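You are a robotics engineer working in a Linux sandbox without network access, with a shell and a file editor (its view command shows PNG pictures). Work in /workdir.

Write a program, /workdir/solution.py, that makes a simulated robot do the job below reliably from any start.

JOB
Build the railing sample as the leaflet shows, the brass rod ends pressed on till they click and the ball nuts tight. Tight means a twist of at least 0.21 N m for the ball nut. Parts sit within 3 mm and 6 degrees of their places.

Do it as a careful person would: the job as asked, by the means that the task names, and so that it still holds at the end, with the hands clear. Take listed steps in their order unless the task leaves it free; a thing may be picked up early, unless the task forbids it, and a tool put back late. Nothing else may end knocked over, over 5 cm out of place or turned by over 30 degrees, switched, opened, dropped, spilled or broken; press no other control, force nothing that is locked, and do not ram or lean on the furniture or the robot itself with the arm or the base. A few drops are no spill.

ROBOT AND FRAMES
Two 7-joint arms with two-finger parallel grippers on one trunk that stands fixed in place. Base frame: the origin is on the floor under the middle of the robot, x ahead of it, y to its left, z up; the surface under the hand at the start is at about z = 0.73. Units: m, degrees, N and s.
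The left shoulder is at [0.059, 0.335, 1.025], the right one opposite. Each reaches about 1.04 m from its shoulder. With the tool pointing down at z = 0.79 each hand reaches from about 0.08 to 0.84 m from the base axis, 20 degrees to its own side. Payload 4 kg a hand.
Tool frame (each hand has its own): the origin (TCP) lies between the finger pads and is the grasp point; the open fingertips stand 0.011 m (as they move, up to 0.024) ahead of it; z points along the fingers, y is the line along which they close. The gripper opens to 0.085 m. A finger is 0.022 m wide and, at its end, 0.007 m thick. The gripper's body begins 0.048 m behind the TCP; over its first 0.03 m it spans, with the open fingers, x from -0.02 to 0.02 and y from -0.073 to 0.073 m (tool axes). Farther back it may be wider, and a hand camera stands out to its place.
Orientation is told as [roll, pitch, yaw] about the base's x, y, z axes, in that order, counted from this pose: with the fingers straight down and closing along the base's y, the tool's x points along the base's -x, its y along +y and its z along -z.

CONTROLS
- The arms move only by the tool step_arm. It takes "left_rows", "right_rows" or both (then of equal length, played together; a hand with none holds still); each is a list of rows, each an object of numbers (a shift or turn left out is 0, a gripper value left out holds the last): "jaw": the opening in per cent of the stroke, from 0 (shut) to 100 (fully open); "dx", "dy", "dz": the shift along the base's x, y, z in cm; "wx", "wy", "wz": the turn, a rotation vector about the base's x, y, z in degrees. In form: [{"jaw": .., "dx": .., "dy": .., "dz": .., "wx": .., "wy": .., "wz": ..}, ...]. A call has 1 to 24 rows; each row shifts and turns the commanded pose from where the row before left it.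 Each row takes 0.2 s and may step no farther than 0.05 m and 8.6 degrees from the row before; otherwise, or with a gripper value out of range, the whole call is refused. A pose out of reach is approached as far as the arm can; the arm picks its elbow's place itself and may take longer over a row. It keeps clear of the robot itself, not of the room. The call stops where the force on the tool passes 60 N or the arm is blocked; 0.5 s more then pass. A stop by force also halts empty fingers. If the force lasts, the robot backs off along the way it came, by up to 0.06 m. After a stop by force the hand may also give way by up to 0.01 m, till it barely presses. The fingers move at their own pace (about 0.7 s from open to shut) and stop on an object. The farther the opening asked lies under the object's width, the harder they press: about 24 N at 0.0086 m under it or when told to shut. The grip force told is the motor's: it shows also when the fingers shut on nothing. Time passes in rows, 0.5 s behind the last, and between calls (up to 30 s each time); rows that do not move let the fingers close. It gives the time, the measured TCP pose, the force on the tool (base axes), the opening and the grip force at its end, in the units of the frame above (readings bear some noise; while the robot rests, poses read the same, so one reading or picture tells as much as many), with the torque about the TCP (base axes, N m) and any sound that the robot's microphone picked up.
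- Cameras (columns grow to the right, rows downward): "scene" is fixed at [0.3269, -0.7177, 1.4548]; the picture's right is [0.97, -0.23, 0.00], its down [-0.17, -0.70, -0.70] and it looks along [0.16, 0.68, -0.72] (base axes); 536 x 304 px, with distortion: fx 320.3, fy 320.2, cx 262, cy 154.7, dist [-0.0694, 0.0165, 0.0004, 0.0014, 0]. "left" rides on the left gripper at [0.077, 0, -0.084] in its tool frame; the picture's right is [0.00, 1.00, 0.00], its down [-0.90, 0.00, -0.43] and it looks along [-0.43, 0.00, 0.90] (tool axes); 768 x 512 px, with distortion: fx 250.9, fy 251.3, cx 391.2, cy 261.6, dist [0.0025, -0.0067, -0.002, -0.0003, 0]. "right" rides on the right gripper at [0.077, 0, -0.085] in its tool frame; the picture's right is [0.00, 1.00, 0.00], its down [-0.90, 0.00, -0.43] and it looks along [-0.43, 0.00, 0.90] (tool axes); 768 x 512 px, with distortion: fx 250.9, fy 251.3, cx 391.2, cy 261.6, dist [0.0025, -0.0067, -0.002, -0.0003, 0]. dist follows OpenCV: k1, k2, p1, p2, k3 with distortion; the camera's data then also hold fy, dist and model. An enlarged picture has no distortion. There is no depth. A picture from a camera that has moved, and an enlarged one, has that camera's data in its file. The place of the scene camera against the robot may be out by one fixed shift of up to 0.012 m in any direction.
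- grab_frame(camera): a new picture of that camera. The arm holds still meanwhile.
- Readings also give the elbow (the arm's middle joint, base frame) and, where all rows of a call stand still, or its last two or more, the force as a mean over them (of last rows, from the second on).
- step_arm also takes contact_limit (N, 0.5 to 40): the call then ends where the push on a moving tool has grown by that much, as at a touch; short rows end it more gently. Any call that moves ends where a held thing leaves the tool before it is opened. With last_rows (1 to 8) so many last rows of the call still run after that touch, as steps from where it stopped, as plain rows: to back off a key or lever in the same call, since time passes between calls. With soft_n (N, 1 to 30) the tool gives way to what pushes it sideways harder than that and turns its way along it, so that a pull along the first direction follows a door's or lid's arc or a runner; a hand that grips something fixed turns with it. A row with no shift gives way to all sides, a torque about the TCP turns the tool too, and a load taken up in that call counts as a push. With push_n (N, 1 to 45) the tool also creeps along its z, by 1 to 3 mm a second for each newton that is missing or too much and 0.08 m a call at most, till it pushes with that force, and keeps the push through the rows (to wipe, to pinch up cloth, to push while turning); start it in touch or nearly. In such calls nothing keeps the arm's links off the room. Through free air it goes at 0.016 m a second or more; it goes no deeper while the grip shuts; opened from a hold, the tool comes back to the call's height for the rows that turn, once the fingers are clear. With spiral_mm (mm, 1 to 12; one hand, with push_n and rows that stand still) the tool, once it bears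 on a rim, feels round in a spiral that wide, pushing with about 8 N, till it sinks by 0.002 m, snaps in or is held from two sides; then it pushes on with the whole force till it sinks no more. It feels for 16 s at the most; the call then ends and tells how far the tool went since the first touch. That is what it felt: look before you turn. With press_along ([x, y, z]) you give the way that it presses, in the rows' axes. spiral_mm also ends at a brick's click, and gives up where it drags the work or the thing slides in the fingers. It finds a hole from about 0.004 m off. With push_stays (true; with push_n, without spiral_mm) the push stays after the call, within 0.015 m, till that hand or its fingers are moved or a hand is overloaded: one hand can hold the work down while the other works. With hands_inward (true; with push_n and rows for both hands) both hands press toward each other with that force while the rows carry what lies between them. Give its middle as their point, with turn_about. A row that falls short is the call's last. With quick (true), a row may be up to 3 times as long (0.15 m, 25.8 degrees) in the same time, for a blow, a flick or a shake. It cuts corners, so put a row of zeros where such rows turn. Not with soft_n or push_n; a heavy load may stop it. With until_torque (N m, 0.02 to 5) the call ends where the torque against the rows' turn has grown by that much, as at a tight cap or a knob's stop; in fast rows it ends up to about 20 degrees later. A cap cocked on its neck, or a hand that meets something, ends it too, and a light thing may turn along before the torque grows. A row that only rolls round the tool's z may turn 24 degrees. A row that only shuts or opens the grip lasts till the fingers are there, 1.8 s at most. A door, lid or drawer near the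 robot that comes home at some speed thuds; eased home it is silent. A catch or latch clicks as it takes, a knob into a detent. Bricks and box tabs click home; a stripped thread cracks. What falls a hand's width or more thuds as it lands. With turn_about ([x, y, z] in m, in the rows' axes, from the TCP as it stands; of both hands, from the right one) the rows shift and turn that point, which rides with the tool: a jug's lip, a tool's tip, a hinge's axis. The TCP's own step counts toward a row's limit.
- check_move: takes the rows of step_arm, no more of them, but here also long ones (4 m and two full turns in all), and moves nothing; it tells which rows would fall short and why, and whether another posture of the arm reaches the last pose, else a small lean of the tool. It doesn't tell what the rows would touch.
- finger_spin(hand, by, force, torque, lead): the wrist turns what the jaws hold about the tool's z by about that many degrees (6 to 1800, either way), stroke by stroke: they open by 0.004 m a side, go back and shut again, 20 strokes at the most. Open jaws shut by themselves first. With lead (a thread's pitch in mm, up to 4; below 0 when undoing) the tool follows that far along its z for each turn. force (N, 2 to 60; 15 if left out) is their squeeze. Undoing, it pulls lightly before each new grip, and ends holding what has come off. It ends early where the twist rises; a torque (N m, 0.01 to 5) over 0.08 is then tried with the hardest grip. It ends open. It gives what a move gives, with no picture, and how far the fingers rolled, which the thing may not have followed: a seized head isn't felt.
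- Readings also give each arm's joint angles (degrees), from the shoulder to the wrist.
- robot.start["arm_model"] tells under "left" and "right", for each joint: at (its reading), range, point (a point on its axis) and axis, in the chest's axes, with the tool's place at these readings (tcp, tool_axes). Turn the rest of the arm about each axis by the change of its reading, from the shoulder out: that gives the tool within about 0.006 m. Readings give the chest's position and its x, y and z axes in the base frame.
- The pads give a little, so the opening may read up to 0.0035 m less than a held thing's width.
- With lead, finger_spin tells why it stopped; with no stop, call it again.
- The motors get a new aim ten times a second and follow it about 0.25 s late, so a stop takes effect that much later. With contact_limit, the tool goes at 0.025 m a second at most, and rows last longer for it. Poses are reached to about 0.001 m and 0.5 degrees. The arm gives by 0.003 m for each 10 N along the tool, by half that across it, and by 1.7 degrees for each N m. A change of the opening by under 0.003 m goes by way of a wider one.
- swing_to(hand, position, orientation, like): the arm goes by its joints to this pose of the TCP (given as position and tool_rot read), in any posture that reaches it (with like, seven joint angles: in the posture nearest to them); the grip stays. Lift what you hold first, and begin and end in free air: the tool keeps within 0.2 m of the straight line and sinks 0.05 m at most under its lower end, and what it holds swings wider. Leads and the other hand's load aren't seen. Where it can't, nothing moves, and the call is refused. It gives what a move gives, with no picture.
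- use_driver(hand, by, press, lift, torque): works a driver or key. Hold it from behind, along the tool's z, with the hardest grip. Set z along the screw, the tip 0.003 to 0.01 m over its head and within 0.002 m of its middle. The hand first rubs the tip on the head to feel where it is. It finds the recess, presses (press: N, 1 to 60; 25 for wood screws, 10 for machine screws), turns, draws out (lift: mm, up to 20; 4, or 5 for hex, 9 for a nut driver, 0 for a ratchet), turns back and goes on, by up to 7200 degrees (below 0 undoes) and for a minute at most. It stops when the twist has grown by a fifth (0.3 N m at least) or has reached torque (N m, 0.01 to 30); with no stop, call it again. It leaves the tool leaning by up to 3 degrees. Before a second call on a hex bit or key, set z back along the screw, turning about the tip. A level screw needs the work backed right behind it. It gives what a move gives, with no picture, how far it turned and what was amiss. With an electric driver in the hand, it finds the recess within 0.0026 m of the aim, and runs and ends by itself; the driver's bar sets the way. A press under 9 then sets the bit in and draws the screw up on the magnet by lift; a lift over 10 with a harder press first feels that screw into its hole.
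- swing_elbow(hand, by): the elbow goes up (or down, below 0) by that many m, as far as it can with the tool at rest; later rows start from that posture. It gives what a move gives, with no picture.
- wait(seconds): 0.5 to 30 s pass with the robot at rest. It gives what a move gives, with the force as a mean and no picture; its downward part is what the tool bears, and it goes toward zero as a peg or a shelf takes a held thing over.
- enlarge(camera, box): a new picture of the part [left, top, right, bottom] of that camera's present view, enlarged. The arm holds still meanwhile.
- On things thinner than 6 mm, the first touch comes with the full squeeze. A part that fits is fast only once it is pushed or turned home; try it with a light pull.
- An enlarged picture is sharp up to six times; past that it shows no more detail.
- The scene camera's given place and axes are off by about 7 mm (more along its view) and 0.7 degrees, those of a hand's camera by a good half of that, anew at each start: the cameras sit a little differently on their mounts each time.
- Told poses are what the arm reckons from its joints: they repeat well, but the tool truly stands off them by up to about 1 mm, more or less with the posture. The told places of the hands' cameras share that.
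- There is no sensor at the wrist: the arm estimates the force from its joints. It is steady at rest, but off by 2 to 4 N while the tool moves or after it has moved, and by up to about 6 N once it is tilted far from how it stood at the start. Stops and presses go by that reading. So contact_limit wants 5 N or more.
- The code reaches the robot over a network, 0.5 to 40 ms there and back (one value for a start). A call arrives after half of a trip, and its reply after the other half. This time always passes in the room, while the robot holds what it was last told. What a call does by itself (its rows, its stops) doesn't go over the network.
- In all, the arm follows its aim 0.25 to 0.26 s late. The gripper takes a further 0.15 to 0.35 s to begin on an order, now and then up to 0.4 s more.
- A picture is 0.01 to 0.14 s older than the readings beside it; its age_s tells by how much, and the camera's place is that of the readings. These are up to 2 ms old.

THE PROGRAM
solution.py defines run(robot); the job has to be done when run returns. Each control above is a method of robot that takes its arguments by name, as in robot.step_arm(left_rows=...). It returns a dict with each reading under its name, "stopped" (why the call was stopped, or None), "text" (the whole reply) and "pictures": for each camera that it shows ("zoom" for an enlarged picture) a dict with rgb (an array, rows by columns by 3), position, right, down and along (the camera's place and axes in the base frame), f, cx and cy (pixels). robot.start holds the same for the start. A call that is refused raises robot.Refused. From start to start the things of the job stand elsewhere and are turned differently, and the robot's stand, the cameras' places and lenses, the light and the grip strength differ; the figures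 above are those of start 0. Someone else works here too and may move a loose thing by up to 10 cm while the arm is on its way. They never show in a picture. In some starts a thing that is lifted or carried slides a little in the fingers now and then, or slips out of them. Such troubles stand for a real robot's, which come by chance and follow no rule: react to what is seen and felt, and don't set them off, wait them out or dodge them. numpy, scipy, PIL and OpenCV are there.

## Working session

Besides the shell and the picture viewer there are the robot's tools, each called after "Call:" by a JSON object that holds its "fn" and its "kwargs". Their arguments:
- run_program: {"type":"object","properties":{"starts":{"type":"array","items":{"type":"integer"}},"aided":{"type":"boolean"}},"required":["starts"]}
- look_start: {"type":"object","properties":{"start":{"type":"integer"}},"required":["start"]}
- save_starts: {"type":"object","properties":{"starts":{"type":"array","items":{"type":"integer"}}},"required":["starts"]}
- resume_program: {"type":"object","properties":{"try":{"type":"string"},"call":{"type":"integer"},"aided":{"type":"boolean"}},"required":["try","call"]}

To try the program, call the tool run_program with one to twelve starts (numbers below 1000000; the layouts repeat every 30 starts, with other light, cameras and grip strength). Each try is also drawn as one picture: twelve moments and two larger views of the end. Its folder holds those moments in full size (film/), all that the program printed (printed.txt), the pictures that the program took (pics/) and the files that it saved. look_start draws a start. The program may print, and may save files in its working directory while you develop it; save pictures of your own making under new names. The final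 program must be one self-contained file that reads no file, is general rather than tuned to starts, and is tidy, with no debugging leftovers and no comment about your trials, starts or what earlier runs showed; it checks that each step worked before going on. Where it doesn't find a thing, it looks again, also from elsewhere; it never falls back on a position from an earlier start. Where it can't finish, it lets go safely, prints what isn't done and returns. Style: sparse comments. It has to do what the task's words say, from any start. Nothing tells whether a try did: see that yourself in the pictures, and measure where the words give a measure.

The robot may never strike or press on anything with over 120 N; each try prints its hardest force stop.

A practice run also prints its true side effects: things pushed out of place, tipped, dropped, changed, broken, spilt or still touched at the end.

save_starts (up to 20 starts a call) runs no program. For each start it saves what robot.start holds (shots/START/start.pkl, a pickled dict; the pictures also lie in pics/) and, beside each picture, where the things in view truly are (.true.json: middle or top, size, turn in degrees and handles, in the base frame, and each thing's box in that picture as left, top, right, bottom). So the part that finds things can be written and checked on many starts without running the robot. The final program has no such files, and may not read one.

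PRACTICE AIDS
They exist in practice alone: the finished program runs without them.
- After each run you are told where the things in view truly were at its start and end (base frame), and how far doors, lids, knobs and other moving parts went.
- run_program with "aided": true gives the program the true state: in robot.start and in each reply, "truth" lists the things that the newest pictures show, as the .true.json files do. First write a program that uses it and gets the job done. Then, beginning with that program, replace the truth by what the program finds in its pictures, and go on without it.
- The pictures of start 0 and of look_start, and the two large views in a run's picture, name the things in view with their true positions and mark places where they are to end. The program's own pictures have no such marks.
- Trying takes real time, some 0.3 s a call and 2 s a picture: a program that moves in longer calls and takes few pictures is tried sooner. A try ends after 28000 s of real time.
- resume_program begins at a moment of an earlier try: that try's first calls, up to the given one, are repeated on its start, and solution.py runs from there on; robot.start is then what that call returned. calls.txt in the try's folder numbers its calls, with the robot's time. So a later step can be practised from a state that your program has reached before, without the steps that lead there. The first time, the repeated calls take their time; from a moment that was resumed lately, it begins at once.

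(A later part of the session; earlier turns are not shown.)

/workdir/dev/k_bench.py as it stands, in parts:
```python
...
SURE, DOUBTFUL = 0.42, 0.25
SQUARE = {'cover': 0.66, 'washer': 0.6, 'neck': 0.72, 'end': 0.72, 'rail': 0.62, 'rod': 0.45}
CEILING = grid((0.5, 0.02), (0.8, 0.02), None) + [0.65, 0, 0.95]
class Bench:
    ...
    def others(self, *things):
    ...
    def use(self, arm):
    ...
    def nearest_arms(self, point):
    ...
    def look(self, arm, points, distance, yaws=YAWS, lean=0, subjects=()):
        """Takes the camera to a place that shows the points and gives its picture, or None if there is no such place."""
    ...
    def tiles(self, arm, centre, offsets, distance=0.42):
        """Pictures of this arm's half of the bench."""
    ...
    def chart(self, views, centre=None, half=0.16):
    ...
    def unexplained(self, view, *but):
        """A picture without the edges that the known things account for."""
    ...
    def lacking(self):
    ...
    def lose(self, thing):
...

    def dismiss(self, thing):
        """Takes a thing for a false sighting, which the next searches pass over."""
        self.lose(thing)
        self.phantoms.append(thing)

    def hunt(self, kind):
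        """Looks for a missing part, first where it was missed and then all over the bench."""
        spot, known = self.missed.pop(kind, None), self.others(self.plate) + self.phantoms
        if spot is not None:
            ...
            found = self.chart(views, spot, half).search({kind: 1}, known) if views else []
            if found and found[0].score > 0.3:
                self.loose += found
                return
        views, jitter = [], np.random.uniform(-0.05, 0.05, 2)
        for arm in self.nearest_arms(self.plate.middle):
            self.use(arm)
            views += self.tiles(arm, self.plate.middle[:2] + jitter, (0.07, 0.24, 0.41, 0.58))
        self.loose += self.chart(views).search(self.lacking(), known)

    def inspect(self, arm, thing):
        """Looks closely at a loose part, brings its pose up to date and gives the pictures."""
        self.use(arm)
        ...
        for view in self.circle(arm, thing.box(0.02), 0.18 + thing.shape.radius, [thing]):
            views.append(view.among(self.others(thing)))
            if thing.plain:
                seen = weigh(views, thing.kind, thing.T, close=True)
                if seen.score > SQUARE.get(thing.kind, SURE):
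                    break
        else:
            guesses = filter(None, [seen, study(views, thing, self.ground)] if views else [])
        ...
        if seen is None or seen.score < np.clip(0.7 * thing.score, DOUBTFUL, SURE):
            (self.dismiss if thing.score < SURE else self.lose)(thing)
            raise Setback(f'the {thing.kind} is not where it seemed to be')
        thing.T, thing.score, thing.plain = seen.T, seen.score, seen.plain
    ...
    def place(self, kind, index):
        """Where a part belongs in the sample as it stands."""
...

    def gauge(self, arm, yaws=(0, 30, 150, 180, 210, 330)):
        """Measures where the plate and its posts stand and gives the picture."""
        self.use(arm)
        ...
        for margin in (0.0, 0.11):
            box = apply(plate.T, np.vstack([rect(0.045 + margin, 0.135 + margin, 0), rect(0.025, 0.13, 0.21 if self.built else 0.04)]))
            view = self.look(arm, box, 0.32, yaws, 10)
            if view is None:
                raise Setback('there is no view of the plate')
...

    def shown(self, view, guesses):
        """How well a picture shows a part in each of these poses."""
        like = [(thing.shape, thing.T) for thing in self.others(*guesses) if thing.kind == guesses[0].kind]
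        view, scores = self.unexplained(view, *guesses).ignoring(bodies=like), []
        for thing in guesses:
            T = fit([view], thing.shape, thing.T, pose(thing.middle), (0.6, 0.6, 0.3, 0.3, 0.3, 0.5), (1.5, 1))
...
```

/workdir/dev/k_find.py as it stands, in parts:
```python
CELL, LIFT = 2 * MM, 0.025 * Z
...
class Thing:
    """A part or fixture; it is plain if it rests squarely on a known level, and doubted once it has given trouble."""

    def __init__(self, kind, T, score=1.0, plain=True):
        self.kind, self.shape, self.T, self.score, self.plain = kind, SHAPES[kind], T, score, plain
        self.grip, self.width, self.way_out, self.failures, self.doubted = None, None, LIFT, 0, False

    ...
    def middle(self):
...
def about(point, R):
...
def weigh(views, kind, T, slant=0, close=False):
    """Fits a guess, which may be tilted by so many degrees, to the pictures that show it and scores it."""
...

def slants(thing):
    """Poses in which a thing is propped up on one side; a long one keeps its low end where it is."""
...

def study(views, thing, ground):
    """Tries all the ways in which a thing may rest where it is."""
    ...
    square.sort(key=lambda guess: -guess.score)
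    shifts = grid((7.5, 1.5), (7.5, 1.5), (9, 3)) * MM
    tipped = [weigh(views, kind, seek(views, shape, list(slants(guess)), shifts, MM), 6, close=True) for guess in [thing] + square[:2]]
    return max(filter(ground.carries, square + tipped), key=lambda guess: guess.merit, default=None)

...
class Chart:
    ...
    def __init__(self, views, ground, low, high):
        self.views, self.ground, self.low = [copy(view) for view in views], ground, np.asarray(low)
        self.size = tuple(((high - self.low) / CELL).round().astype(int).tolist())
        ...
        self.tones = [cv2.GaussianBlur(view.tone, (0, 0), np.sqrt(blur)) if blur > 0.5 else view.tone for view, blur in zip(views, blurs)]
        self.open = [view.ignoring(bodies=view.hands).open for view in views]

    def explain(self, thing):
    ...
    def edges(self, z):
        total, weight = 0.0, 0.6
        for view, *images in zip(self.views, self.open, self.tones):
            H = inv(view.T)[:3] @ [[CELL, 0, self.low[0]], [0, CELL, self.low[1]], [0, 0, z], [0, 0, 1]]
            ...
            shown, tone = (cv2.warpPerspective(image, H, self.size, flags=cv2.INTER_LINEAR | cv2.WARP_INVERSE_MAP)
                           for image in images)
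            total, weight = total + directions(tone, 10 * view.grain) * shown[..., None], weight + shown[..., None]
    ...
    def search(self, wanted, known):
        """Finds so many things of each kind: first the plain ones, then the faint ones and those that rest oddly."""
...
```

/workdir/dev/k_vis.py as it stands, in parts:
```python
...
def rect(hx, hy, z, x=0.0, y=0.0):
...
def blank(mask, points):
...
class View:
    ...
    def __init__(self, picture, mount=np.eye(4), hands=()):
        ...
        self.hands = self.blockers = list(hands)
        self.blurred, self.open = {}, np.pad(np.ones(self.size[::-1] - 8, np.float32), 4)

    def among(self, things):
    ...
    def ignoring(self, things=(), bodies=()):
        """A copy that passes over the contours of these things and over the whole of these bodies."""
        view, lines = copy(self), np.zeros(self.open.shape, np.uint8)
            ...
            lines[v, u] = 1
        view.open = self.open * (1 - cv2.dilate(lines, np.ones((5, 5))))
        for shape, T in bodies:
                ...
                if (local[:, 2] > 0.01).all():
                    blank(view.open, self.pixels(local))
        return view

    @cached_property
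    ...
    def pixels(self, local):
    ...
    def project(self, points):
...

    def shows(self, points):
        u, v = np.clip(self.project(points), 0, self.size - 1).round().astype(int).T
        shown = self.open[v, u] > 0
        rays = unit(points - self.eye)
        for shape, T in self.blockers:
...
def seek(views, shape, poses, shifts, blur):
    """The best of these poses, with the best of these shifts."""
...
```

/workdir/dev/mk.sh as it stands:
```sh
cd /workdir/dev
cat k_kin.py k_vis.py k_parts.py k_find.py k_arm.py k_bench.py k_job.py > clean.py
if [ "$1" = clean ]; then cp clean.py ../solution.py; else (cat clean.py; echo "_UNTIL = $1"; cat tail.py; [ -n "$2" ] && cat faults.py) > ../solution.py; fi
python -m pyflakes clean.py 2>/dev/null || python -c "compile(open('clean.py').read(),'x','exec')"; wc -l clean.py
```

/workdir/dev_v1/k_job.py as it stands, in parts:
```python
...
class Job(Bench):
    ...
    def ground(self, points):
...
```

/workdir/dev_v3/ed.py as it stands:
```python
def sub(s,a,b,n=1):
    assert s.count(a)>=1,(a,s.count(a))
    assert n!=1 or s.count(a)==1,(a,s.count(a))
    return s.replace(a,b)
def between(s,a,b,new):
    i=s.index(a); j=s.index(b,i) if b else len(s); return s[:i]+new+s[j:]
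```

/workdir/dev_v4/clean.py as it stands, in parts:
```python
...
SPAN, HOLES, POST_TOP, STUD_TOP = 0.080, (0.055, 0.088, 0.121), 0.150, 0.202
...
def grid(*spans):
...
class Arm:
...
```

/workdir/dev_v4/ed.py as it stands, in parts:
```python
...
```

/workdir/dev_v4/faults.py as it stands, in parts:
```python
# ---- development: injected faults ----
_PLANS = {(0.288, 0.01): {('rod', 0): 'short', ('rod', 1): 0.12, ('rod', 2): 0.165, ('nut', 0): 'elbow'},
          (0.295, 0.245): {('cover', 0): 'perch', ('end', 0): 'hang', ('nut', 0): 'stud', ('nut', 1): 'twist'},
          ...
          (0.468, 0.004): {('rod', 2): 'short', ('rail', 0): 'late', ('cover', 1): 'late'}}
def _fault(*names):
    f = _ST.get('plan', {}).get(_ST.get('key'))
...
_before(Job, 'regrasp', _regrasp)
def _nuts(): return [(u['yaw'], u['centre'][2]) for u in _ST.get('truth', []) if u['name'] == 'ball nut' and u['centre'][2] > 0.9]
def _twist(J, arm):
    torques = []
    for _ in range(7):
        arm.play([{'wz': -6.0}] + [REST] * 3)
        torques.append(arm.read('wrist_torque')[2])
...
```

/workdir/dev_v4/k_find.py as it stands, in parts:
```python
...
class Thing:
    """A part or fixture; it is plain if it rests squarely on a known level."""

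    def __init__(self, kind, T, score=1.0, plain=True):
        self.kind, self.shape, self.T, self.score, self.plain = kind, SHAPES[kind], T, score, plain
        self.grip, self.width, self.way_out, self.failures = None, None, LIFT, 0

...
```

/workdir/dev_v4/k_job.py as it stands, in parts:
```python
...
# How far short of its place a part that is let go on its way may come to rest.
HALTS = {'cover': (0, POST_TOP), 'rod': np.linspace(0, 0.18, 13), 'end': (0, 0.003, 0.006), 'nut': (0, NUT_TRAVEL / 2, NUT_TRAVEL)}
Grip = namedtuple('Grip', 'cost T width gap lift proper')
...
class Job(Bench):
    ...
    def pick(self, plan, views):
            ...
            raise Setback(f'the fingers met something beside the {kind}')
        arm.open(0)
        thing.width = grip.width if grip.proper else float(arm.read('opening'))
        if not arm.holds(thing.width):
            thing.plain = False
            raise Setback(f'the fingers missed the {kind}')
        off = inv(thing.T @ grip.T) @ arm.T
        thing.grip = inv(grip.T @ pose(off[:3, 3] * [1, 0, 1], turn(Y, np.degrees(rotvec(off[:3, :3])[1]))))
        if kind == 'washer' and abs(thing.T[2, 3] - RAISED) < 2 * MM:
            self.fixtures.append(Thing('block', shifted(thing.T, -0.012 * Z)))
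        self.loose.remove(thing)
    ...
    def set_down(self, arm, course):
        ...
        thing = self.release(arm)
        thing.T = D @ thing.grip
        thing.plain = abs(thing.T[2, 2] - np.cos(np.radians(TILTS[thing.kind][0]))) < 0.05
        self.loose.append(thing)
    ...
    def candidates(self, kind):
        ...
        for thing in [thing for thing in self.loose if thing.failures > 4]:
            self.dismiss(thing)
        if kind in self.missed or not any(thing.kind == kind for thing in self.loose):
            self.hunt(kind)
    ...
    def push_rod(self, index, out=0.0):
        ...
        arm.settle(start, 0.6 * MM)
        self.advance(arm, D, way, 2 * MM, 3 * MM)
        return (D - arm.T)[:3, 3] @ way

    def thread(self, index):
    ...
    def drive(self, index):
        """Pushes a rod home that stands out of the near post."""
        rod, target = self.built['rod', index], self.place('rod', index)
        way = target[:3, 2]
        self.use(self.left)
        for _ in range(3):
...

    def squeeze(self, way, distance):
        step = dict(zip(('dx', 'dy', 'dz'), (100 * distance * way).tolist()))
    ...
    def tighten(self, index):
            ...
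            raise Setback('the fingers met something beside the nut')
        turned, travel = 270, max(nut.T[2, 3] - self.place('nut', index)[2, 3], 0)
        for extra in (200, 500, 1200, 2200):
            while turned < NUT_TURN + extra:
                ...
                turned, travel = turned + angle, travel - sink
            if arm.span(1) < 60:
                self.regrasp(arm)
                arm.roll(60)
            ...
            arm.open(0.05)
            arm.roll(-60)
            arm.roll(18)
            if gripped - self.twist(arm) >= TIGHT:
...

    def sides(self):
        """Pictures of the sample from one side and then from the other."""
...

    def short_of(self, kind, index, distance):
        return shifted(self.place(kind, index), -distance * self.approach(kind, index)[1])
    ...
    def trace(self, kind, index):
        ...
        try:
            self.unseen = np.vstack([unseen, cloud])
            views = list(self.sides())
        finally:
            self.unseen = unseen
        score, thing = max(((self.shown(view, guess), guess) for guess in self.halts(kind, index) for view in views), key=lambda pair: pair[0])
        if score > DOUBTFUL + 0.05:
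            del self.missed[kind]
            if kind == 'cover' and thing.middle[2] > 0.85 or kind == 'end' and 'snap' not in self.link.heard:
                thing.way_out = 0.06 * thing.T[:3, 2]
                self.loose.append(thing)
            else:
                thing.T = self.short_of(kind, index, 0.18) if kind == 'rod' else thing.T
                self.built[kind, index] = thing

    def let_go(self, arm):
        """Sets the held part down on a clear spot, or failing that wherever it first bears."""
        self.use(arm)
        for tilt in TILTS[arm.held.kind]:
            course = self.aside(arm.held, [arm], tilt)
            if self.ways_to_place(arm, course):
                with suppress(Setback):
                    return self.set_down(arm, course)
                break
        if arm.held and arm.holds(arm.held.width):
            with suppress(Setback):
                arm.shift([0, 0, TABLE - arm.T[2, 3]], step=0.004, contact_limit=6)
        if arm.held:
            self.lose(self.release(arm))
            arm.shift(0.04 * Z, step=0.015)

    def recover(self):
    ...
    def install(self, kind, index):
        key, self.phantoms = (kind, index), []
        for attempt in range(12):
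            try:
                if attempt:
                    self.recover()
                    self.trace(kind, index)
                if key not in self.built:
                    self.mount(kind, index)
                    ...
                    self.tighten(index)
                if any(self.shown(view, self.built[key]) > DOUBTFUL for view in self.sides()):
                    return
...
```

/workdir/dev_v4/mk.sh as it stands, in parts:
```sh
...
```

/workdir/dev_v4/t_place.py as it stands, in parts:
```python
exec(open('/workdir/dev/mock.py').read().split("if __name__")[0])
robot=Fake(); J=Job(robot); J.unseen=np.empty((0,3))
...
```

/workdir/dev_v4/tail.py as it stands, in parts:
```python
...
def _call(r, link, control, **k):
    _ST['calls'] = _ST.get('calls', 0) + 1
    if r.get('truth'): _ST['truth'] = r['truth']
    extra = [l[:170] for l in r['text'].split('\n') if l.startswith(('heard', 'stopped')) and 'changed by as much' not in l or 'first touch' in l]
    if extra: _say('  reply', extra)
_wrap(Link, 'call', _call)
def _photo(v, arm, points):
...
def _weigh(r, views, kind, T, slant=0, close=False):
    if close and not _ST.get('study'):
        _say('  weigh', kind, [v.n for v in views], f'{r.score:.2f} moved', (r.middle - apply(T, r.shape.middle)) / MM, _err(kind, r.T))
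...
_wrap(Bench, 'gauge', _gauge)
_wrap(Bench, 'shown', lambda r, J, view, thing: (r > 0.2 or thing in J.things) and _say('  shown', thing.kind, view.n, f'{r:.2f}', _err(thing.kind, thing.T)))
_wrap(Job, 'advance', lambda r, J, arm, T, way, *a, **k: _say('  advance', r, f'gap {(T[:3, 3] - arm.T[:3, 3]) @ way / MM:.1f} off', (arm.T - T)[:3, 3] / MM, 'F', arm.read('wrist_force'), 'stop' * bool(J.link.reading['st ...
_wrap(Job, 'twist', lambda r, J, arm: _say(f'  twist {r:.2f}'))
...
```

```bash
cd /workdir; python - <<'E'
exec(open('/workdir/dev/ed.py').read())
p='/workdir/dev/k_vis.py'; s=open(p).read()
s=sub(s,'''    def shows(self, points):
        u, v = np.clip(self.project(points), 0, self.size - 1).round().astype(int).T
        shown = self.open[v, u] > 0
''','''    def shows(self, points):
        shown = (np.abs(self.project(points) - (self.size - 1) / 2) < self.size / 2 - 3.5).all(axis=1)
''')
s=sub(s,'self.size[::-1] - 8, np.float32), 4)','self.size[::-1] - 6, np.float32), 3)')
s=sub(s,'np.ones((5, 5))','np.ones((7, 7))')
s=sub(s,'''                    blank(view.open, self.pixels(local))
''','''                    blank(view.open, self.pixels(local))
        view.edges, view.blurred = self.edges * view.open[..., None], {}
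''')
s=sub(s,'A copy that passes over the contours of these things and over the whole of these bodies.','A copy with no edges along the contours of these things, nor anywhere on these bodies.')
open(p,'w').write(s)
p='/workdir/dev/k_find.py'; s=open(p).read()
s=sub(s,'''        self.open = [view.ignoring(bodies=view.hands).open for view in views]
''','')
s=sub(s,'[copy(view) for view in views]','[view.ignoring(bodies=view.hands) for view in views]')
s=sub(s,'''        for view, *images in zip(self.views, self.open, self.tones):''','''        for view, tone in zip(self.views, self.tones):''')
s=sub(s,'''                           for image in images)''','''                           for image in (view.open, tone))''')
open(p,'w').write(s)
E
python /tmp/a.py;  rm -f /tmp/shown_*; ls runs | grep '02[5-6]' | OMP_NUM_THREADS=1 xargs -P 2 -n 1 python dev/t_shown.py; python /tmp/sum.py | sed 's/np.float64//g'
```

```text
['0.36 False [-219.4    9.5  -40.3] tilt 90/69'] 18.447001934051514
0.37 True [-217.4   12.9  -37.1] tilt 91/69 4.750863790512085
['0.35 False [ 39.4   5.9 -49.2] tilt 91/90'] 28.56401801109314
0.39 True [ 39.9  -1.5 -47.1] tilt 91/90 6.57408332824707
['0.32 False [ 23.8 -43.8 -46.1] tilt 93/90'] 31.583805322647095
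0.42 True [ 23.1 -40.  -49.2] tilt 90/90 4.618706226348877
('cover', 0) 46 old [0.21, 0.19, 0.17, 0.17, 0.15] med 0.1 new [(0.15, '66', 88), (0.15, '66', 95), (0.12, '52', 30), (0.11, '632', 30)] med 0.04
('cover', 1) 50 old [0.32, 0.42, 0.45, 0.46, 0.47] med 0.54 new [(0.18, '52', 114), (0.26, '54', 31), (0.29, '51', 59), (0.29, '52', 72)] med 0.42
('end', 0) 37 old [0.2, 0.19, 0.18, 0.14, 0.08] med -0.01 new [(0.07, '51', 76), (0.05, '51', 75), (0.02, '58', 48), (0.02, '58', 52)] med 0.0
('end', 1) 34 old [0.36, 0.45, 0.51, 0.59, 0.6] med 0.72 new [(0.0, '51', 88), (0.0, '633', 58), (0.22, '54', 52), (0.24, '51', 84)] med 0.52
('neck', 0) 27 old [0.07, 0.06, 0.05, 0.03, 0.03] med -0.01 new [(0.03, '633', 84), (0.01, '57', 74), (0.01, '51', 95), (0.0, '56', 66)] med -0.01
('neck', 1) 26 old [0.59, 0.6, 0.63, 0.63, 0.66] med 0.7 new [(0.4, '57', 80), (0.41, '55', 79), (0.42, '56', 75), (0.43, '51', 104)] med 0.49
('nut', 0) 27 old [0.1, 0.05, 0.05, 0.05, 0.04] med 0.01 new [(0.12, '51', 150), (0.08, '54', 101), (0.07, '57', 101), (0.07, '51', 151)] med 0.02
('nut', 1) 26 old [0.25, 0.31, 0.32, 0.33, 0.33] med 0.4 new [(0.22, '56', 97), (0.22, '57', 101), (0.23, '55', 101), (0.23, '57', 109)] med 0.32
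('post', 0) 29 old [0.1, 0.09, 0.09, 0.08, 0.07] med 0.05 new [(0.06, '52', 18), (0.06, '632', 18), (0.04, '630', 18), (0.03, '639', 145)] med 0.02
('post', 1) 32 old [0.45, 0.47, 0.48, 0.49, 0.5] med 0.54 new [(0.32, '55', 22), (0.34, '58', 22), (0.36, '632', 22), (0.37, '58', 26)] med 0.42
('rail', 0) 12 old [0.2, 0.2, 0.15, 0.15, 0.15] med 0.14 new [(0.1, '54', 78), (0.1, '57', 84), (0.1, '54', 69), (0.09, '633', 88)] med 0.02
('rail', 1) 9 old [0.38, 0.57, 0.57, 0.59, 0.63] med 0.63 new [(0.23, '58', 82), (0.37, '51', 108), (0.38, '51', 125), (0.38, '57', 89)] med 0.38
('rod', 0) 69 old [0.78, 0.76, 0.69, 0.65, 0.64] med 0.26 new [(0.52, '52', 54), (0.46, '630', 53), (0.32, '639', 58), (0.32, '639', 57)] med 0.03
('rod', 1) 75 old [0.42, 0.43, 0.43, 0.47, 0.47] med 0.62 new [(0.0, '639', 152), (0.01, '58', 43), (0.01, '630', 106), (0.01, '630', 96)] med 0.33
('washer', 0) 20 old [0.08, 0.07, 0.07, 0.07, 0.07] med 0.06 new [(0.05, '633', 92), (0.03, '633', 96), (0.03, '55', 88), (0.02, '57', 93)] med -0.0
('washer', 1) 24 old [0.43, 0.44, 0.48, 0.52, 0.52] med 0.65 new [(0.33, '51', 146), (0.34, '55', 92), (0.36, '51', 129), (0.37, '57', 93)] med 0.52
```

```bash
cd /workdir; python - <<'E'
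exec(open('/workdir/dev/ed.py').read())
p='/workdir/dev/k_bench.py'; s=open(p).read()
s=between(s,'''        like = [(thing.shape''','''        for thing in guesses:''','''        others, scores = self.others(*guesses), []
        view = view.among(others).ignoring([self.plate], [(thing.shape, thing.T) for thing in others if thing.kind == guesses[0].kind])
''')
s=sub(s,"'end': 0.72","'end': 0.9")
s=between(s,'''    def dismiss(''','''    def hunt(''','''    def dismiss(self, thing):
        """Gives a thing up; if it was a faint sighting, the next searches pass over it."""
        self.lose(thing)
        self.phantoms += [thing] * bool(thing.score < SURE)

''')
s=sub(s,'''            if found and found[0].score > 0.3:
                self.loose += found
                return
        views, jitter = [], np.random.uniform(-0.05, 0.05, 2)
        for arm in self.nearest_arms(self.plate.middle):
            self.use(arm)
            views += self.tiles(arm, self.plate.middle[:2] + jitter, (0.07, 0.24, 0.41, 0.58))
        self.loose += self.chart(views).search(self.lacking(), known)
''','''        if not found or found[0].score < 0.3:
            views, jitter = [], np.random.uniform(-0.05, 0.05, 2)
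            for arm in self.nearest_arms(self.plate.middle):
                self.use(arm)
                views += self.tiles(arm, self.plate.middle[:2] + jitter, (0.07, 0.24, 0.41, 0.58))
            found = self.chart(views).search(self.lacking(), known)
        for thing in found:
            thing.doubted = True
        self.loose += found
''')
s=sub(s,'''spot, known = self.missed.pop(kind, None), self.others(self.plate) + self.phantoms''','''spot, known, found = self.missed.pop(kind, None), self.others(self.plate) + self.phantoms, []''')
s=sub(s,'''            views.append(view.among(self.others(thing)))
            if thing.plain:
                seen = weigh(views, thing.kind, thing.T, close=True)
                if seen.score > SQUARE.get(thing.kind, SURE):
                    break
''','''            views.append(self.unexplained(view, thing) if thing.doubted else view.among(self.others(thing)))
            if thing.plain:
                seen = weigh(views, thing.kind, thing.T, close=True)
                if seen.score > SQUARE.get(thing.kind, SURE) and not thing.doubted:
                    break
''')
s=sub(s,'''            (self.dismiss if thing.score < SURE else self.lose)(thing)
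''','''            self.dismiss(thing)
''')
s=sub(s,'''    def gauge(self, arm, yaws=(0, 30, 150, 180, 210, 330)):
        """Measures''','''    def extent(self, margin=0.0):
        return apply(self.plate.T, np.vstack([rect(0.045 + margin, 0.135 + margin, 0), rect(0.025, 0.13, 0.21 if self.built else 0.04)]))

    def gauge(self, arm):
        """Measures''')
s=sub(s,'''            box = apply(plate.T, np.vstack([rect(0.045 + margin, 0.135 + margin, 0), rect(0.025, 0.13, 0.21 if self.built else 0.04)]))
            view = self.look(arm, box, 0.32, yaws, 10)
''','''            view = self.look(arm, self.extent(margin), 0.32, (0, 30, 150, 180, 210, 330), 10)
''')
s=sub(s,'''    def shown(self, view, guesses):''','''    def sides(self, kind):
        """Pictures of the sample from one side after another; rods and their ends only show apart from low down."""
        view = self.gauge(self.active)
        if kind not in ('rod', 'end'):
            yield view
        for yaws in ((0, 20), (340, 320, 40)):
            if view := self.look(self.active, self.extent(), 0.32, yaws, 32):
                yield view

    def shown(self, view, guesses):''')
open(p,'w').write(s)

p='/workdir/dev/k_job.py'; s=open(p).read()
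s=between(s,'''    def sides(self):''','''    def short_of''','')
s=between(s,'''        try:
            self.unseen = np.vstack([unseen, cloud])''','''    def let_go''','''        try:
            self.unseen = np.vstack([unseen, cloud])
            views = list(self.sides(kind))
        finally:
            self.unseen = unseen
        guesses = self.halts(kind, index)
        scores = np.max([self.shown(view, guesses) for view in views] + [np.zeros(len(guesses))], axis=0)
        thing = guesses[scores.argmax()]
        if scores.max() > DOUBTFUL + 0.05 and (kind != 'end' or 'snap' in self.link.heard):
            thing.T = self.short_of(kind, index, 0.18) if kind == 'rod' else thing.T
            self.built[kind, index] = thing
        elif scores.max() > DOUBTFUL + 0.05:
            thing.way_out = 0.06 * thing.T[:3, 2]
            self.loose.append(thing)
        elif thing := self.perched(kind, index, views):
            self.loose.append(thing)
        else:
            return
        del self.missed[kind]

    def perched(self, kind, index, views):
        """A part that has come to hang askew on its post, if there is one."""
        thing = None
        if kind in ('cover', 'neck', 'washer', 'nut'):
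            guess = Thing(kind, self.short_of(kind, index, POST_TOP if kind == 'cover' else 0.005))
            thing = askew([self.unexplained(view) for view in views], guess)
            thing.way_out, thing.doubted = 0.065 * Z, True
        return thing if thing and thing.score > DOUBTFUL + 0.05 else None

''')
s=sub(s,"HALTS = {'cover': (0, POST_TOP), 'rod'","HALTS = {'rod'")
s=sub(s,"if any(self.shown(view, self.built[key]) > DOUBTFUL for view in self.sides()):","if any(self.shown(view, [self.built[key]])[0] > DOUBTFUL for view in self.sides(kind)):")
open(p,'w').write(s)
p='/workdir/dev/k_find.py'; s=open(p).read()
s=between(s,'''def slants(thing):''','''def study(''','''def askew(views, thing):
    """The best pose in which a thing is propped up on one side; a long one keeps its low end where it is."""
    shape, cloud = thing.shape, thing.cloud
    tilts = Rotation.from_rotvec(min(0.19, 0.007 / shape.radius) * grid((4, 1), (4, 1), None)).as_matrix()
    poses = [about(cloud[(cloud @ R[2]).argmin()] if shape.radius > 0.05 else thing.middle, R) @ thing.T for R in tilts]
    return weigh(views, thing.kind, seek(views, shape, poses, grid((7.5, 1.5), (7.5, 1.5), (9, 3)) * MM, MM), 6, close=True)


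''')
s=between(s,'''    shifts = grid((7.5, 1.5), (7.5, 1.5), (9, 3)) * MM
    tipped''','''    return max(filter(ground.carries''','''    tipped = [askew(views, guess) for guess in [thing] + square[:2]]
''')
open(p,'w').write(s)
E
grep -n 'plain = False\|plain, thing.failures' dev/k_job.py
```

```text
170:            thing.plain = False
176:            thing.plain = False
181:            thing.plain = False
248:        thing.plain, thing.failures = False, thing.failures + 2 * (thing.score < SURE)
```

```bash
cd /workdir; python - <<'E'
exec(open('/workdir/dev/ed.py').read())
p='/workdir/dev/k_find.py'; s=open(p).read()
s=sub(s,'''known level, and doubted once it has given trouble."""''','''known level."""''')
s=sub(s,'''self.failures, self.doubted = None, None, LIFT, 0, False''','''self.failures = None, None, LIFT, 0''')
open(p,'w').write(s)
p='/workdir/dev/k_bench.py'; s=open(p).read()
s=sub(s,'thing.doubted = True','thing.failures = 1')
s=sub(s,'thing.doubted','thing.failures',2)
s=sub(s,'''        """Looks closely at a loose part, brings its pose up to date and gives the pictures."""''','''        """Looks closely at a loose part, from all sides if it has given trouble; updates its pose and gives the pictures."""''')
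open(p,'w').write(s)
p='/workdir/dev/k_job.py'; s=open(p).read()
s=between(s,'''        thing = None
        if kind in ('cover', 'neck', 'washer', 'nut'):''','''    def let_go''','''        if kind not in ('cover', 'neck', 'washer', 'nut') or self.phantoms:
            return None
        guess = Thing(kind, self.short_of(kind, index, POST_TOP if kind == 'cover' else 0.005))
        thing = askew([self.unexplained(view) for view in views], guess)
        thing.way_out, thing.failures = 0.065 * Z, 1
        return thing if thing.score > DOUBTFUL + 0.05 else None

''')
s=sub(s,'''        thing.T = D @ thing.grip
        thing.plain =''','''        thing.T, thing.failures = D @ thing.grip, 1
        thing.plain =''')
s=sub(s,'''        arm.open(0)
        thing.width = grip.width if''','''        arm.open(0)
        for _ in range(3):
            # Fingers that have caught a rod's head move on to its shaft.
            if kind == 'rod' and grip.proper and 0.0155 < arm.read('opening') < 0.02:
                arm.open(grip.width + grip.gap)
                arm.shift(3 * MM * thing.T[:3, 2], rest=1)
                thing.T = thing.T @ pose(3 * MM * Z)
                arm.open(0)
        thing.width = grip.width if''')
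s=sub(s,'''        self.advance(arm, D, way, 2 * MM, 3 * MM)
        return (D - arm.T)[:3, 3] @ way
''','''        arm.shift(way * (out + 0.016), step=0.003, contact_limit=7)
        return (D - arm.T)[:3, 3] @ way
''')
s=between(s,'''        rod, target = self.built['rod', index], self.place('rod', index)
        way = target[:3, 2]
        self.use(self.left)''','''    def squeeze''','''        rod = self.built['rod', index]
        way = rod.T[:3, 2]
        self.use(self.left)
        for _ in range(4):
            out = self.push_rod(index, (self.place('rod', index) - rod.T)[:3, 3] @ way)
            rod.T = self.short_of('rod', index, out)
            self.left.shift(-0.04 * way)
            if out < 2 * MM:
                return
            self.follow_plate(rod)
            if 0.02 < (self.place('rod', index) - rod.T)[:3, 3] @ way < 0.046:
                self.thread(index)
                self.follow_plate(rod)
        raise Setback('the rod would not go home')

    def follow_plate(self, rod):
        """Measures the plate anew, which a stuck rod may have pushed along."""
        T = rod.T
        self.gauge(self.left)
        rod.T = shifted(rod.T, T[:3, 2] * ((T - rod.T)[:3, 3] @ T[:3, 2]))

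''')
s=between(s,'''        key, self.phantoms = (kind, index), []
        for attempt in range(12):''','''                if key not in self.built:''','''        key, self.phantoms = (kind, index), []
        for attempt in range(12):
            try:
                if attempt:
                    self.recover()
                    self.trace(kind, index)
''')
open(p,'w').write(s)
E
sed -n '/def click/,/def twist/p' dev/k_job.py | head -5
```

```text
    def click(self, index):
        """Presses the held end onto its pin while the left hand backs the rod."""
        left, right = self.arms
        targets, way, free = self.approach('end', index)
        target = self.carry(right, targets, way, free)
```

```bash
cd /workdir; python - <<'E'
exec(open('/workdir/dev/ed.py').read())
p='/workdir/dev/k_job.py'; s=open(p).read()
s=sub(s,'''                    self.trace(kind, index)
''','''                    self.trace(kind, index)
                if kind == 'end' and attempt == 3:
                    self.install('rod', index)
''')
s=sub(s,'''        turned, travel = 270, max(nut.T[2, 3] - self.place('nut', index)[2, 3], 0)
        for extra in (200, 500, 1200, 2200):''','''        turned, travel = 0, max(nut.T[2, 3] - self.place('nut', index)[2, 3], 0)
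        for extra in (50, 400, 1100, 2200):''')
s=sub(s,'''        for _ in range(7):
            arm.play([{'wz': -6.0}] + [REST] * 3)''','''        for _ in range(11):
            arm.play([{'wz': -5.0}] + [REST] * 3)''')
s=sub(s,'''            if arm.span(1) < 60:
                self.regrasp(arm)''','''            if arm.span(1) < 70:
                self.regrasp(arm)''')
s=sub(s,'''            arm.roll(-60)
            arm.roll(18)''','''            arm.roll(-73)
            arm.roll(18)''')
open(p,'w').write(s)
p='/workdir/dev/tail.py'; s=open(p).read()
s=between(s,"_wrap(Bench, 'shown'","_wrap(Job, 'advance'","""_wrap(Bench, 'shown', lambda r, J, view, guesses: _say('  shown', guesses[0].kind, view.n, f'{r.max():.2f} #{r.argmax()} at {np.degrees(np.arctan2(*(view.eye - J.plate.T[:3, 3] - 0.1 * Z)[[0, 2]])):.0f}', _err(guesses[0].kind, guesses[r.argmax()].T)))
_wrap(Job, 'perched', lambda r, J, kind, index, views: _say('  perched', r and (round(r.score, 2), _err(kind, r.T))))
""")
s=sub(s,"""    if close and not _ST.get('study'):""","""    if close and not _ST.get('study') and hasattr(views[0], 'n'):""")
s=sub(s,"""    if r.get('truth'): _ST['truth'] = r['truth']
""","""    if r.get('truth'): _ST['truth'] = r['truth']
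    for _s in ('left', 'right'):
        if any(row.get('jaw') == 0 for row in k.get(_s + '_rows', [])): _say(f"  shut {_s} {r[_s + '_opening'] / MM:.1f} {r[_s + '_grasp_force']}")
""")
open(p,'w').write(s)
p='/workdir/dev/faults.py'; s=open(p).read()
s=between(s,"def _nuts()",None,'')
s=between(s,"_PLANS =","def _fault",'''_PLANS = {(0.288, 0.01): {('rod', 0): 'short', ('rod', 2): 'late', ('nut', 0): 'elbow', ('washer', 1): 'carry'},
          (0.295, 0.245): {('cover', 0): 'late', ('end', 2): 'late', ('neck', 0): 'late', ('washer', 0): 'late'},
          (0.288, 0.06): {('rod', 0): 'carry', ('neck', 0): 'carry', ('rail', 0): 'carry', ('nut', 0): 'carry'},
          (0.388, -0.09): {('rod', 1): 0.09, ('rod', 2): 'carry', ('end', 1): 'carry', ('nut', 1): 'late'},
          (0.468, 0.004): {('rod', 2): 'short', ('rail', 0): 'late', ('cover', 1): 'late'}}
''')
open(p,'w').write(s)
E
cat dev/pm.sh; grep -n 'shown\|sides\|askew\|study' dev/mock.py; python - <<'E'
import json,glob
for s in range(10):
    f=glob.glob(f'/workdir/shots/{s}/pics/*scene*.true.json')
    if f:
        d=json.load(open(f[0])); d=d if isinstance(d,list) else d.get('things',d)
        print(s,[u['centre'] for u in d if u['name']=='handrail'])
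E
```

```text
export OMP_NUM_THREADS=1 OPENBLAS_NUM_THREADS=1
cd /workdir/dev; echo $@ | tr ' ' '\n' | timeout 570 xargs -P2 -I{} sh -c 'python mock.py {} > /tmp/m{}.txt 2>&1'
for s in $@; do grep -v "sample is built" /tmp/m$s.txt | awk '!seen[$0]++' | cut -c1-260; done
41:def study(views, thing, mat):
0 [[0.288, 0.01, 0.752]]
1 [[0.357, 0.047, 0.752]]
2 [[0.438, 0.01, 0.752]]
3 [[0.295, 0.245, 0.752]]
4 [[0.301, 0.043, 0.752]]
5 [[0.409, 0.149, 0.752]]
6 [[0.468, 0.004, 0.752]]
7 [[0.629, 0.063, 0.752]]
8 [[0.288, 0.06, 0.752]]
9 [[0.388, -0.09, 0.752]]
```

```bash
cd /workdir; cat dev/mock.py | cut -c1-220
```

```text
"""Kinematic mock: tests planning on random layouts, with perfect vision."""
import sys, pickle, time, traceback
exec(open('/workdir/dev/clean.py').read())
np.set_printoptions(precision=3, suppress=True, linewidth=200)
import os; THREAD = os.environ.get('THREAD')
START = pickle.load(open('/workdir/shots/0/start.pkl', 'rb'))
class Fake:
    class Refused(Exception): pass
    def __init__(s):
        s.start = START; s.chain = {h: Chain(START, h) for h in ('left', 'right')}
        s.q = {h: np.radians(START[h + '_joint angles']) for h in s.chain}; s.op = {h: .085 for h in s.chain}; s.t = 0; s.width = {h: 0 for h in s.chain}
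        s.T = {h: pose(START[h + '_position'], Rotation.from_euler('xyz', START[h + '_tool_rot'], degrees=True).as_matrix() @ DOWN) for h in s.chain}; s.calls = s.pics = 0; s.tq = 0
    def reply(s, stopped=None):
        r = dict(stopped=stopped, text='heard: snap', t=s.t); s.calls += 1
        for h in s.chain:
            r.update({h + '_position': s.T[h][:3, 3].copy(), h + '_tool_rot': Rotation.from_matrix(s.T[h][:3, :3] @ DOWN).as_euler('xyz', degrees=True), h + '_opening': s.op[h], h + '_joint angles': np.degrees(s.q[h]), h
        return r
    def step_arm(s, left_rows=(), right_rows=(), **k):
        for h, rows in (('left', left_rows), ('right', right_rows)):
            assert len(rows) <= 24
            for r in rows:
                d = np.array([r.get(a, 0) for a in ('dx', 'dy', 'dz')]) / 100; w = np.array([r.get(a, 0) for a in ('wx', 'wy', 'wz')], float)
                assert np.linalg.norm(d) <= .05 and (np.linalg.norm(w) <= 8.6 or np.linalg.norm(w) < 24 and np.linalg.norm(np.cross(unit(w), s.T[h][:3, 2])) < .03), r
                if 'jaw' in r: s.op[h] = r['jaw'] * .00085 or s.width[h]; s.t += .4
                if not d.any() and not w.any(): continue
                T = pose(s.T[h][:3, 3] + d, Rotation.from_rotvec(w, degrees=True).as_matrix() @ s.T[h][:3, :3])
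                q = s.chain[h].follow(s.q[h][None], T[None, None])[0, 0]
                if np.minimum(q - s.chain[h].low, s.chain[h].high - q).min() < 0: print('   LIMIT', h, np.degrees(s.q[h]).round(), np.degrees(q).round(), [f.name for f in traceback.extract_stack()[-7:-3]]); return s.repl
                s.q[h], s.T[h] = q, T
        s.t += .2 * max(len(left_rows), len(right_rows)) + .5
        return s.reply()
    def wait(s, seconds): s.t += seconds; return s.reply()
    def swing_to(s, hand, position, orientation, like):
        s.q[hand] = np.radians(like); s.T[hand] = pose(position, Rotation.from_euler('xyz', orientation, degrees=True).as_matrix() @ DOWN); s.t += 4; print('   swing', hand); return s.reply()
    def swing_elbow(s, hand, by):
        c = s.chain[hand]; qs = c.inverse(s.T[hand][None], np.radians(np.arange(-10, 100)), np.ones(110))[0]; z = c.forward(qs)[1][:, 3, 2]; want = c.forward(s.q[hand][None])[1][0, 3, 2] + by
        q = qs[np.argmin(np.abs(z - want))]; q = s.q[hand] + (q - s.q[hand] + np.pi) % (2 * np.pi) - np.pi; print('   elbow', hand); s.q[hand] = np.clip(q, c.low + .01, c.high - .01); return s.reply()
    def enlarge(s, camera, box):
        s.pics += 1; return dict(text='', pictures={'zoom': START['pictures'][camera]})
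def weigh(views, kind, T, slant=0, close=False): return Thing(kind, T, .7)
def study(views, thing, mat):
    tilt = np.degrees(np.arccos(np.clip(thing.T[2, 2], -1, 1)))
    if thing.kind in ('cover', 'washer', 'rail') and 20 < tilt < 78 and getattr(thing, 'put', 0):
        axis = unit(np.cross(thing.T[:3, 2], Z)); return Thing(thing.kind, resting(thing.shape, turn(axis, tilt) @ thing.T[:3, :3], thing.middle[:2], MAT), .7)
    return Thing(thing.kind, thing.T, .7, any(abs(tilt - t) < 2 for t, _ in RESTS[thing.kind]))
def regrip(view, tool, thing): return thing.grip
def locate(view, frame, T, reach): return T
def fit(views, shape, T, *a): return T
def support(*a): return .7
def drilled(views, T): return T
View.agreement = lambda *a: (np.array([.7]), 1)
def layout(seed):
    g = np.random.default_rng(seed)
    P = pose([g.choice([.428, .478, .528, .578]), g.choice([-.09, -.04, .01, .06, .11]), PLATE]); mat = Thing('mat', shifted(P, [-.015, 0, MAT - PLATE]))
    fix = [Thing('plate', P), Thing('leaflet', shifted(mat.T, [.27 + g.uniform(-.04, .04), g.uniform(-.05, .05), -.01]) @ pose(R=turn(Z, g.uniform(-12, 12)))), Thing('rack', shifted(P, [-.061, .288, -.012]))]
    fix += [Thing('block', shifted(P, [.11, y, -.012])) for y in (-.21, -.28)]
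    loose = [Thing('rod', fix[2].T @ s) for s in SLOTS] + [Thing('washer', shifted(P, [-.045, y, -.004])) for y in (-.2, -.27)]
    for kind, n, xs, ys in (('rail', 1, (-.19, .12), (-.05, .2)), ('post', 2, (-.2, .2), (-.42, .03)), ('cover', 2, (-.17, .2), (0, .4)), ('nut', 2, (-.2, .21), (-.42, .03)), ('neck', 2, (-.2, .18), (-.42, .06)), ('end',
        while n:
            xy = P[:2, 3] + [g.uniform(*xs), g.uniform(*ys)]; tilt = 0
            if kind in ('post', 'nut', 'end', 'neck', 'cover') and g.random() < .06: tilt = RESTS[kind][-1][0]; xy = P[:2, 3] + ([g.uniform(-.15, .2), -g.uniform(.45, .58)] if g.random() < .6 else [g.uniform(.2, .3), -g.
            yaw = g.uniform(0, 360) if kind != 'rail' else g.uniform(-20, 20)
            t = Thing(kind, resting(SHAPES[kind], turn(Z, yaw) @ turn(Y, tilt), xy, MAT)); e = inside(mat, t.cloud)
            if e.max() < 0: t.T = shifted(t.T, [0, 0, TABLE - MAT])
            elif inside(mat, t.middle) < .005: continue
            if cKDTree(np.vstack([o.cloud[:, :2] for o in fix + loose])).query(t.cloud[:, :2])[0].min() > .02: loose.append(t); n -= 1
    return P, mat, fix, loose
_unwind = Arm.unwind
def unwind(self, goals, points):
    q = np.radians(self.read('joint angles')); T, pts, _ = self.chain.forward(q[None])
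    ok = self.passes; self.passes = lambda *a: True; r = self.route(q, self.T, goals, points); self.passes = ok
    qs = self.chain.inverse(self.T[None], SWIVELS, np.ones(5))[0]
    print('   UNWIND', self.side, self.held and self.held.kind, [f.name for f in traceback.extract_stack()[-4:-2]], 'q', np.degrees(q).round(), 'from', coordinates(self.T)[:3].round(2), 'to', goals[0][0][:3, 3].round(2),
          'elbow', [int(self.chain.room(k) > 3 and bool(self.route(k, self.T, goals, points))) for k in qs])
    return _unwind(self, goals, points)
Arm.unwind = unwind
def trial(seed):
    P, mat, fix, loose = layout(seed); robot = Fake(); t0 = time.process_time(); notes = []
    class J(Job):
        def explore(self):
            for arm in self.arms:
                self.use(arm); side = arm.chain.outward
                v = [self.look(arm, Thing('plate', P).box(.02), .38 if y % 180 == 0 else .34, [y]) for y in np.arange(0, 360, 90) * side]
                t = self.tiles(arm, P[:3, 3], (0.0, 0.17, 0.33, 0.5) if side > 0 else (0.05, 0.22, 0.39, 0.56))
                if not all(v) or len(t) < 4: notes.append(f'views {arm.side} {[bool(x) for x in v]} {len(t)}')
            self.plate, self.mat, self.fixtures, self.loose = fix[0], mat, fix, loose; self.ground = Ground(mat, fix[0])
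        def pick(self, plan, views):
            robot.width[plan.arm.side] = plan.grip.width; super().pick(plan, views)
            if plan.cost > 8: notes.append(f'{plan.thing.kind} cost {plan.cost:.0f}')
        def push_rod(self, i, out=0):
            robot.width['left'] = 0; r = super().push_rod(i, out)
            if THREAD and i not in self.__dict__.setdefault('thr', set()):
                self.thr.add(i); self.left.shift([0, .033, 0]); robot.width['left'] = .01; return .03
            return r
        def set_down(self, arm, course):
            notes.append(f'restage {arm.held.kind} {(arm.held.middle - P[:3, 3]).round(2)} t{arm.held.T[2, 2]:.1f}>{course[0][0][2, 2]:.1f}'); arm.held.put = 1; super().set_down(arm, course)
        def hunt(self, kind): self.missed.pop(kind, None)
        def restage(self, thing, taker):
            try: super().restage(thing, taker)
            except Setback:
                print('   stuck', thing.kind, (thing.middle - P[:3, 3]).round(3), f't{thing.T[2, 2]:.1f}', [(o.kind, round(cKDTree(o.cloud[:, :2]).query(thing.middle[:2])[0] / MM)) for o in self.others(thing) if cKDTree(
    globals()['Job0'], globals()['Job'] = Job, J
    try: run(robot)
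    except Exception: traceback.print_exc()
    globals()['Job'] = Job0
    print(seed, P[:2, 3], f't {robot.t:.0f} calls {robot.calls} pics {robot.pics} cpu {time.process_time() - t0:.0f}', notes, flush=True)
if __name__ == '__main__':
    for s in sys.argv[1:]: trial(int(s))
```

```bash
cd /workdir; python - <<'E'
exec(open('/workdir/dev/ed.py').read())
p='/workdir/dev/mock.py'; s=open(p).read()
s=sub(s,"return Thing(kind, T, .7)\ndef study","return Thing(kind, T, .95)\ndef study")
s=sub(s,"        def hunt(self, kind):","""        def sides(self, kind):
            vs, a = [], []
            for v in super().sides(kind):
                eye = apply(self.active.T @ self.active.camera, np.zeros(3)) - P[:3, 3] - .1 * Z; a.append(round(np.degrees(np.arctan2(eye[0], eye[2])))); vs.append(v)
            if kind in ('rod', 'end') and (len(a) < 2 or min(np.abs(a)) < 38): notes.append(f'{kind} {a}')
            return vs
        def shown(self, view, guesses): return np.full(len(guesses), .7)
        def hunt(self, kind):""")
open(p,'w').write(s)
E
sh dev/mk.sh None faults; THREAD=1 sh dev/pm.sh 1 2 3 4 5 6
```

```text
1914 clean.py
1 [0.478 0.01 ] t 1128 calls 530 pics 133 cpu 63 ['rod [-43, -37]', 'rod [-43, -37]', 'rod [-43, -37]', 'restage nut [-0.02 -0.51 -0.01] t0.2>1.0']
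   elbow right
2 [ 0.578 -0.04 ] t 1130 calls 531 pics 134 cpu 60 ['rod [-43, -37]', 'rod [-43, -37]', 'rod [-43, -37]', 'restage nut [ 0.21 -0.34 -0.01] t0.2>1.0']
3 [ 0.578 -0.09 ] t 1118 calls 525 pics 132 cpu 94 ['restage cover [ 0.16  0.04 -0.01] t1.0>1.0']
4 [0.528 0.11 ] t 1143 calls 535 pics 137 cpu 79 ['cover cost 12', 'restage cover [ 0.25 -0.41 -0.02] t-1.0>0.3', 'rod [-43, -37]', 'rod [-43, -37]', 'end [-43, -37]', 'end [-43, -37]']
   elbow right
5 [0.528 0.11 ] t 1143 calls 538 pics 135 cpu 70 ['rod [-43, -37]', 'rod [-43, -37]', 'end [-43, -37]', 'nut cost 11', 'restage nut [ 0.21 -0.42 -0.01] t0.2>1.0']
6 [0.478 0.01 ] t 1116 calls 529 pics 137 cpu 101 ['rod [-43, -37]', 'rod [-43, -37]', 'end cost 13', 'restage end [ 0.17 -0.49 -0.01] t0.0>0.0', 'end cost 10']
```

```bash
cd /workdir; python - <<'E'
exec(open('/workdir/dev/ed.py').read())
p='/workdir/dev/faults.py'; s=open(p).read()
s=sub(s,"          (0.468, 0.004):","          (0.438, 0.01): {('post', 1): 'late', ('cover', 0): 'carry', ('nut', 0): 'late', ('end', 0): 'carry'},\n          (0.468, 0.004):")
open(p,'w').write(s)
E
sh dev/mk.sh None faults
```

```text
1914 clean.py
```

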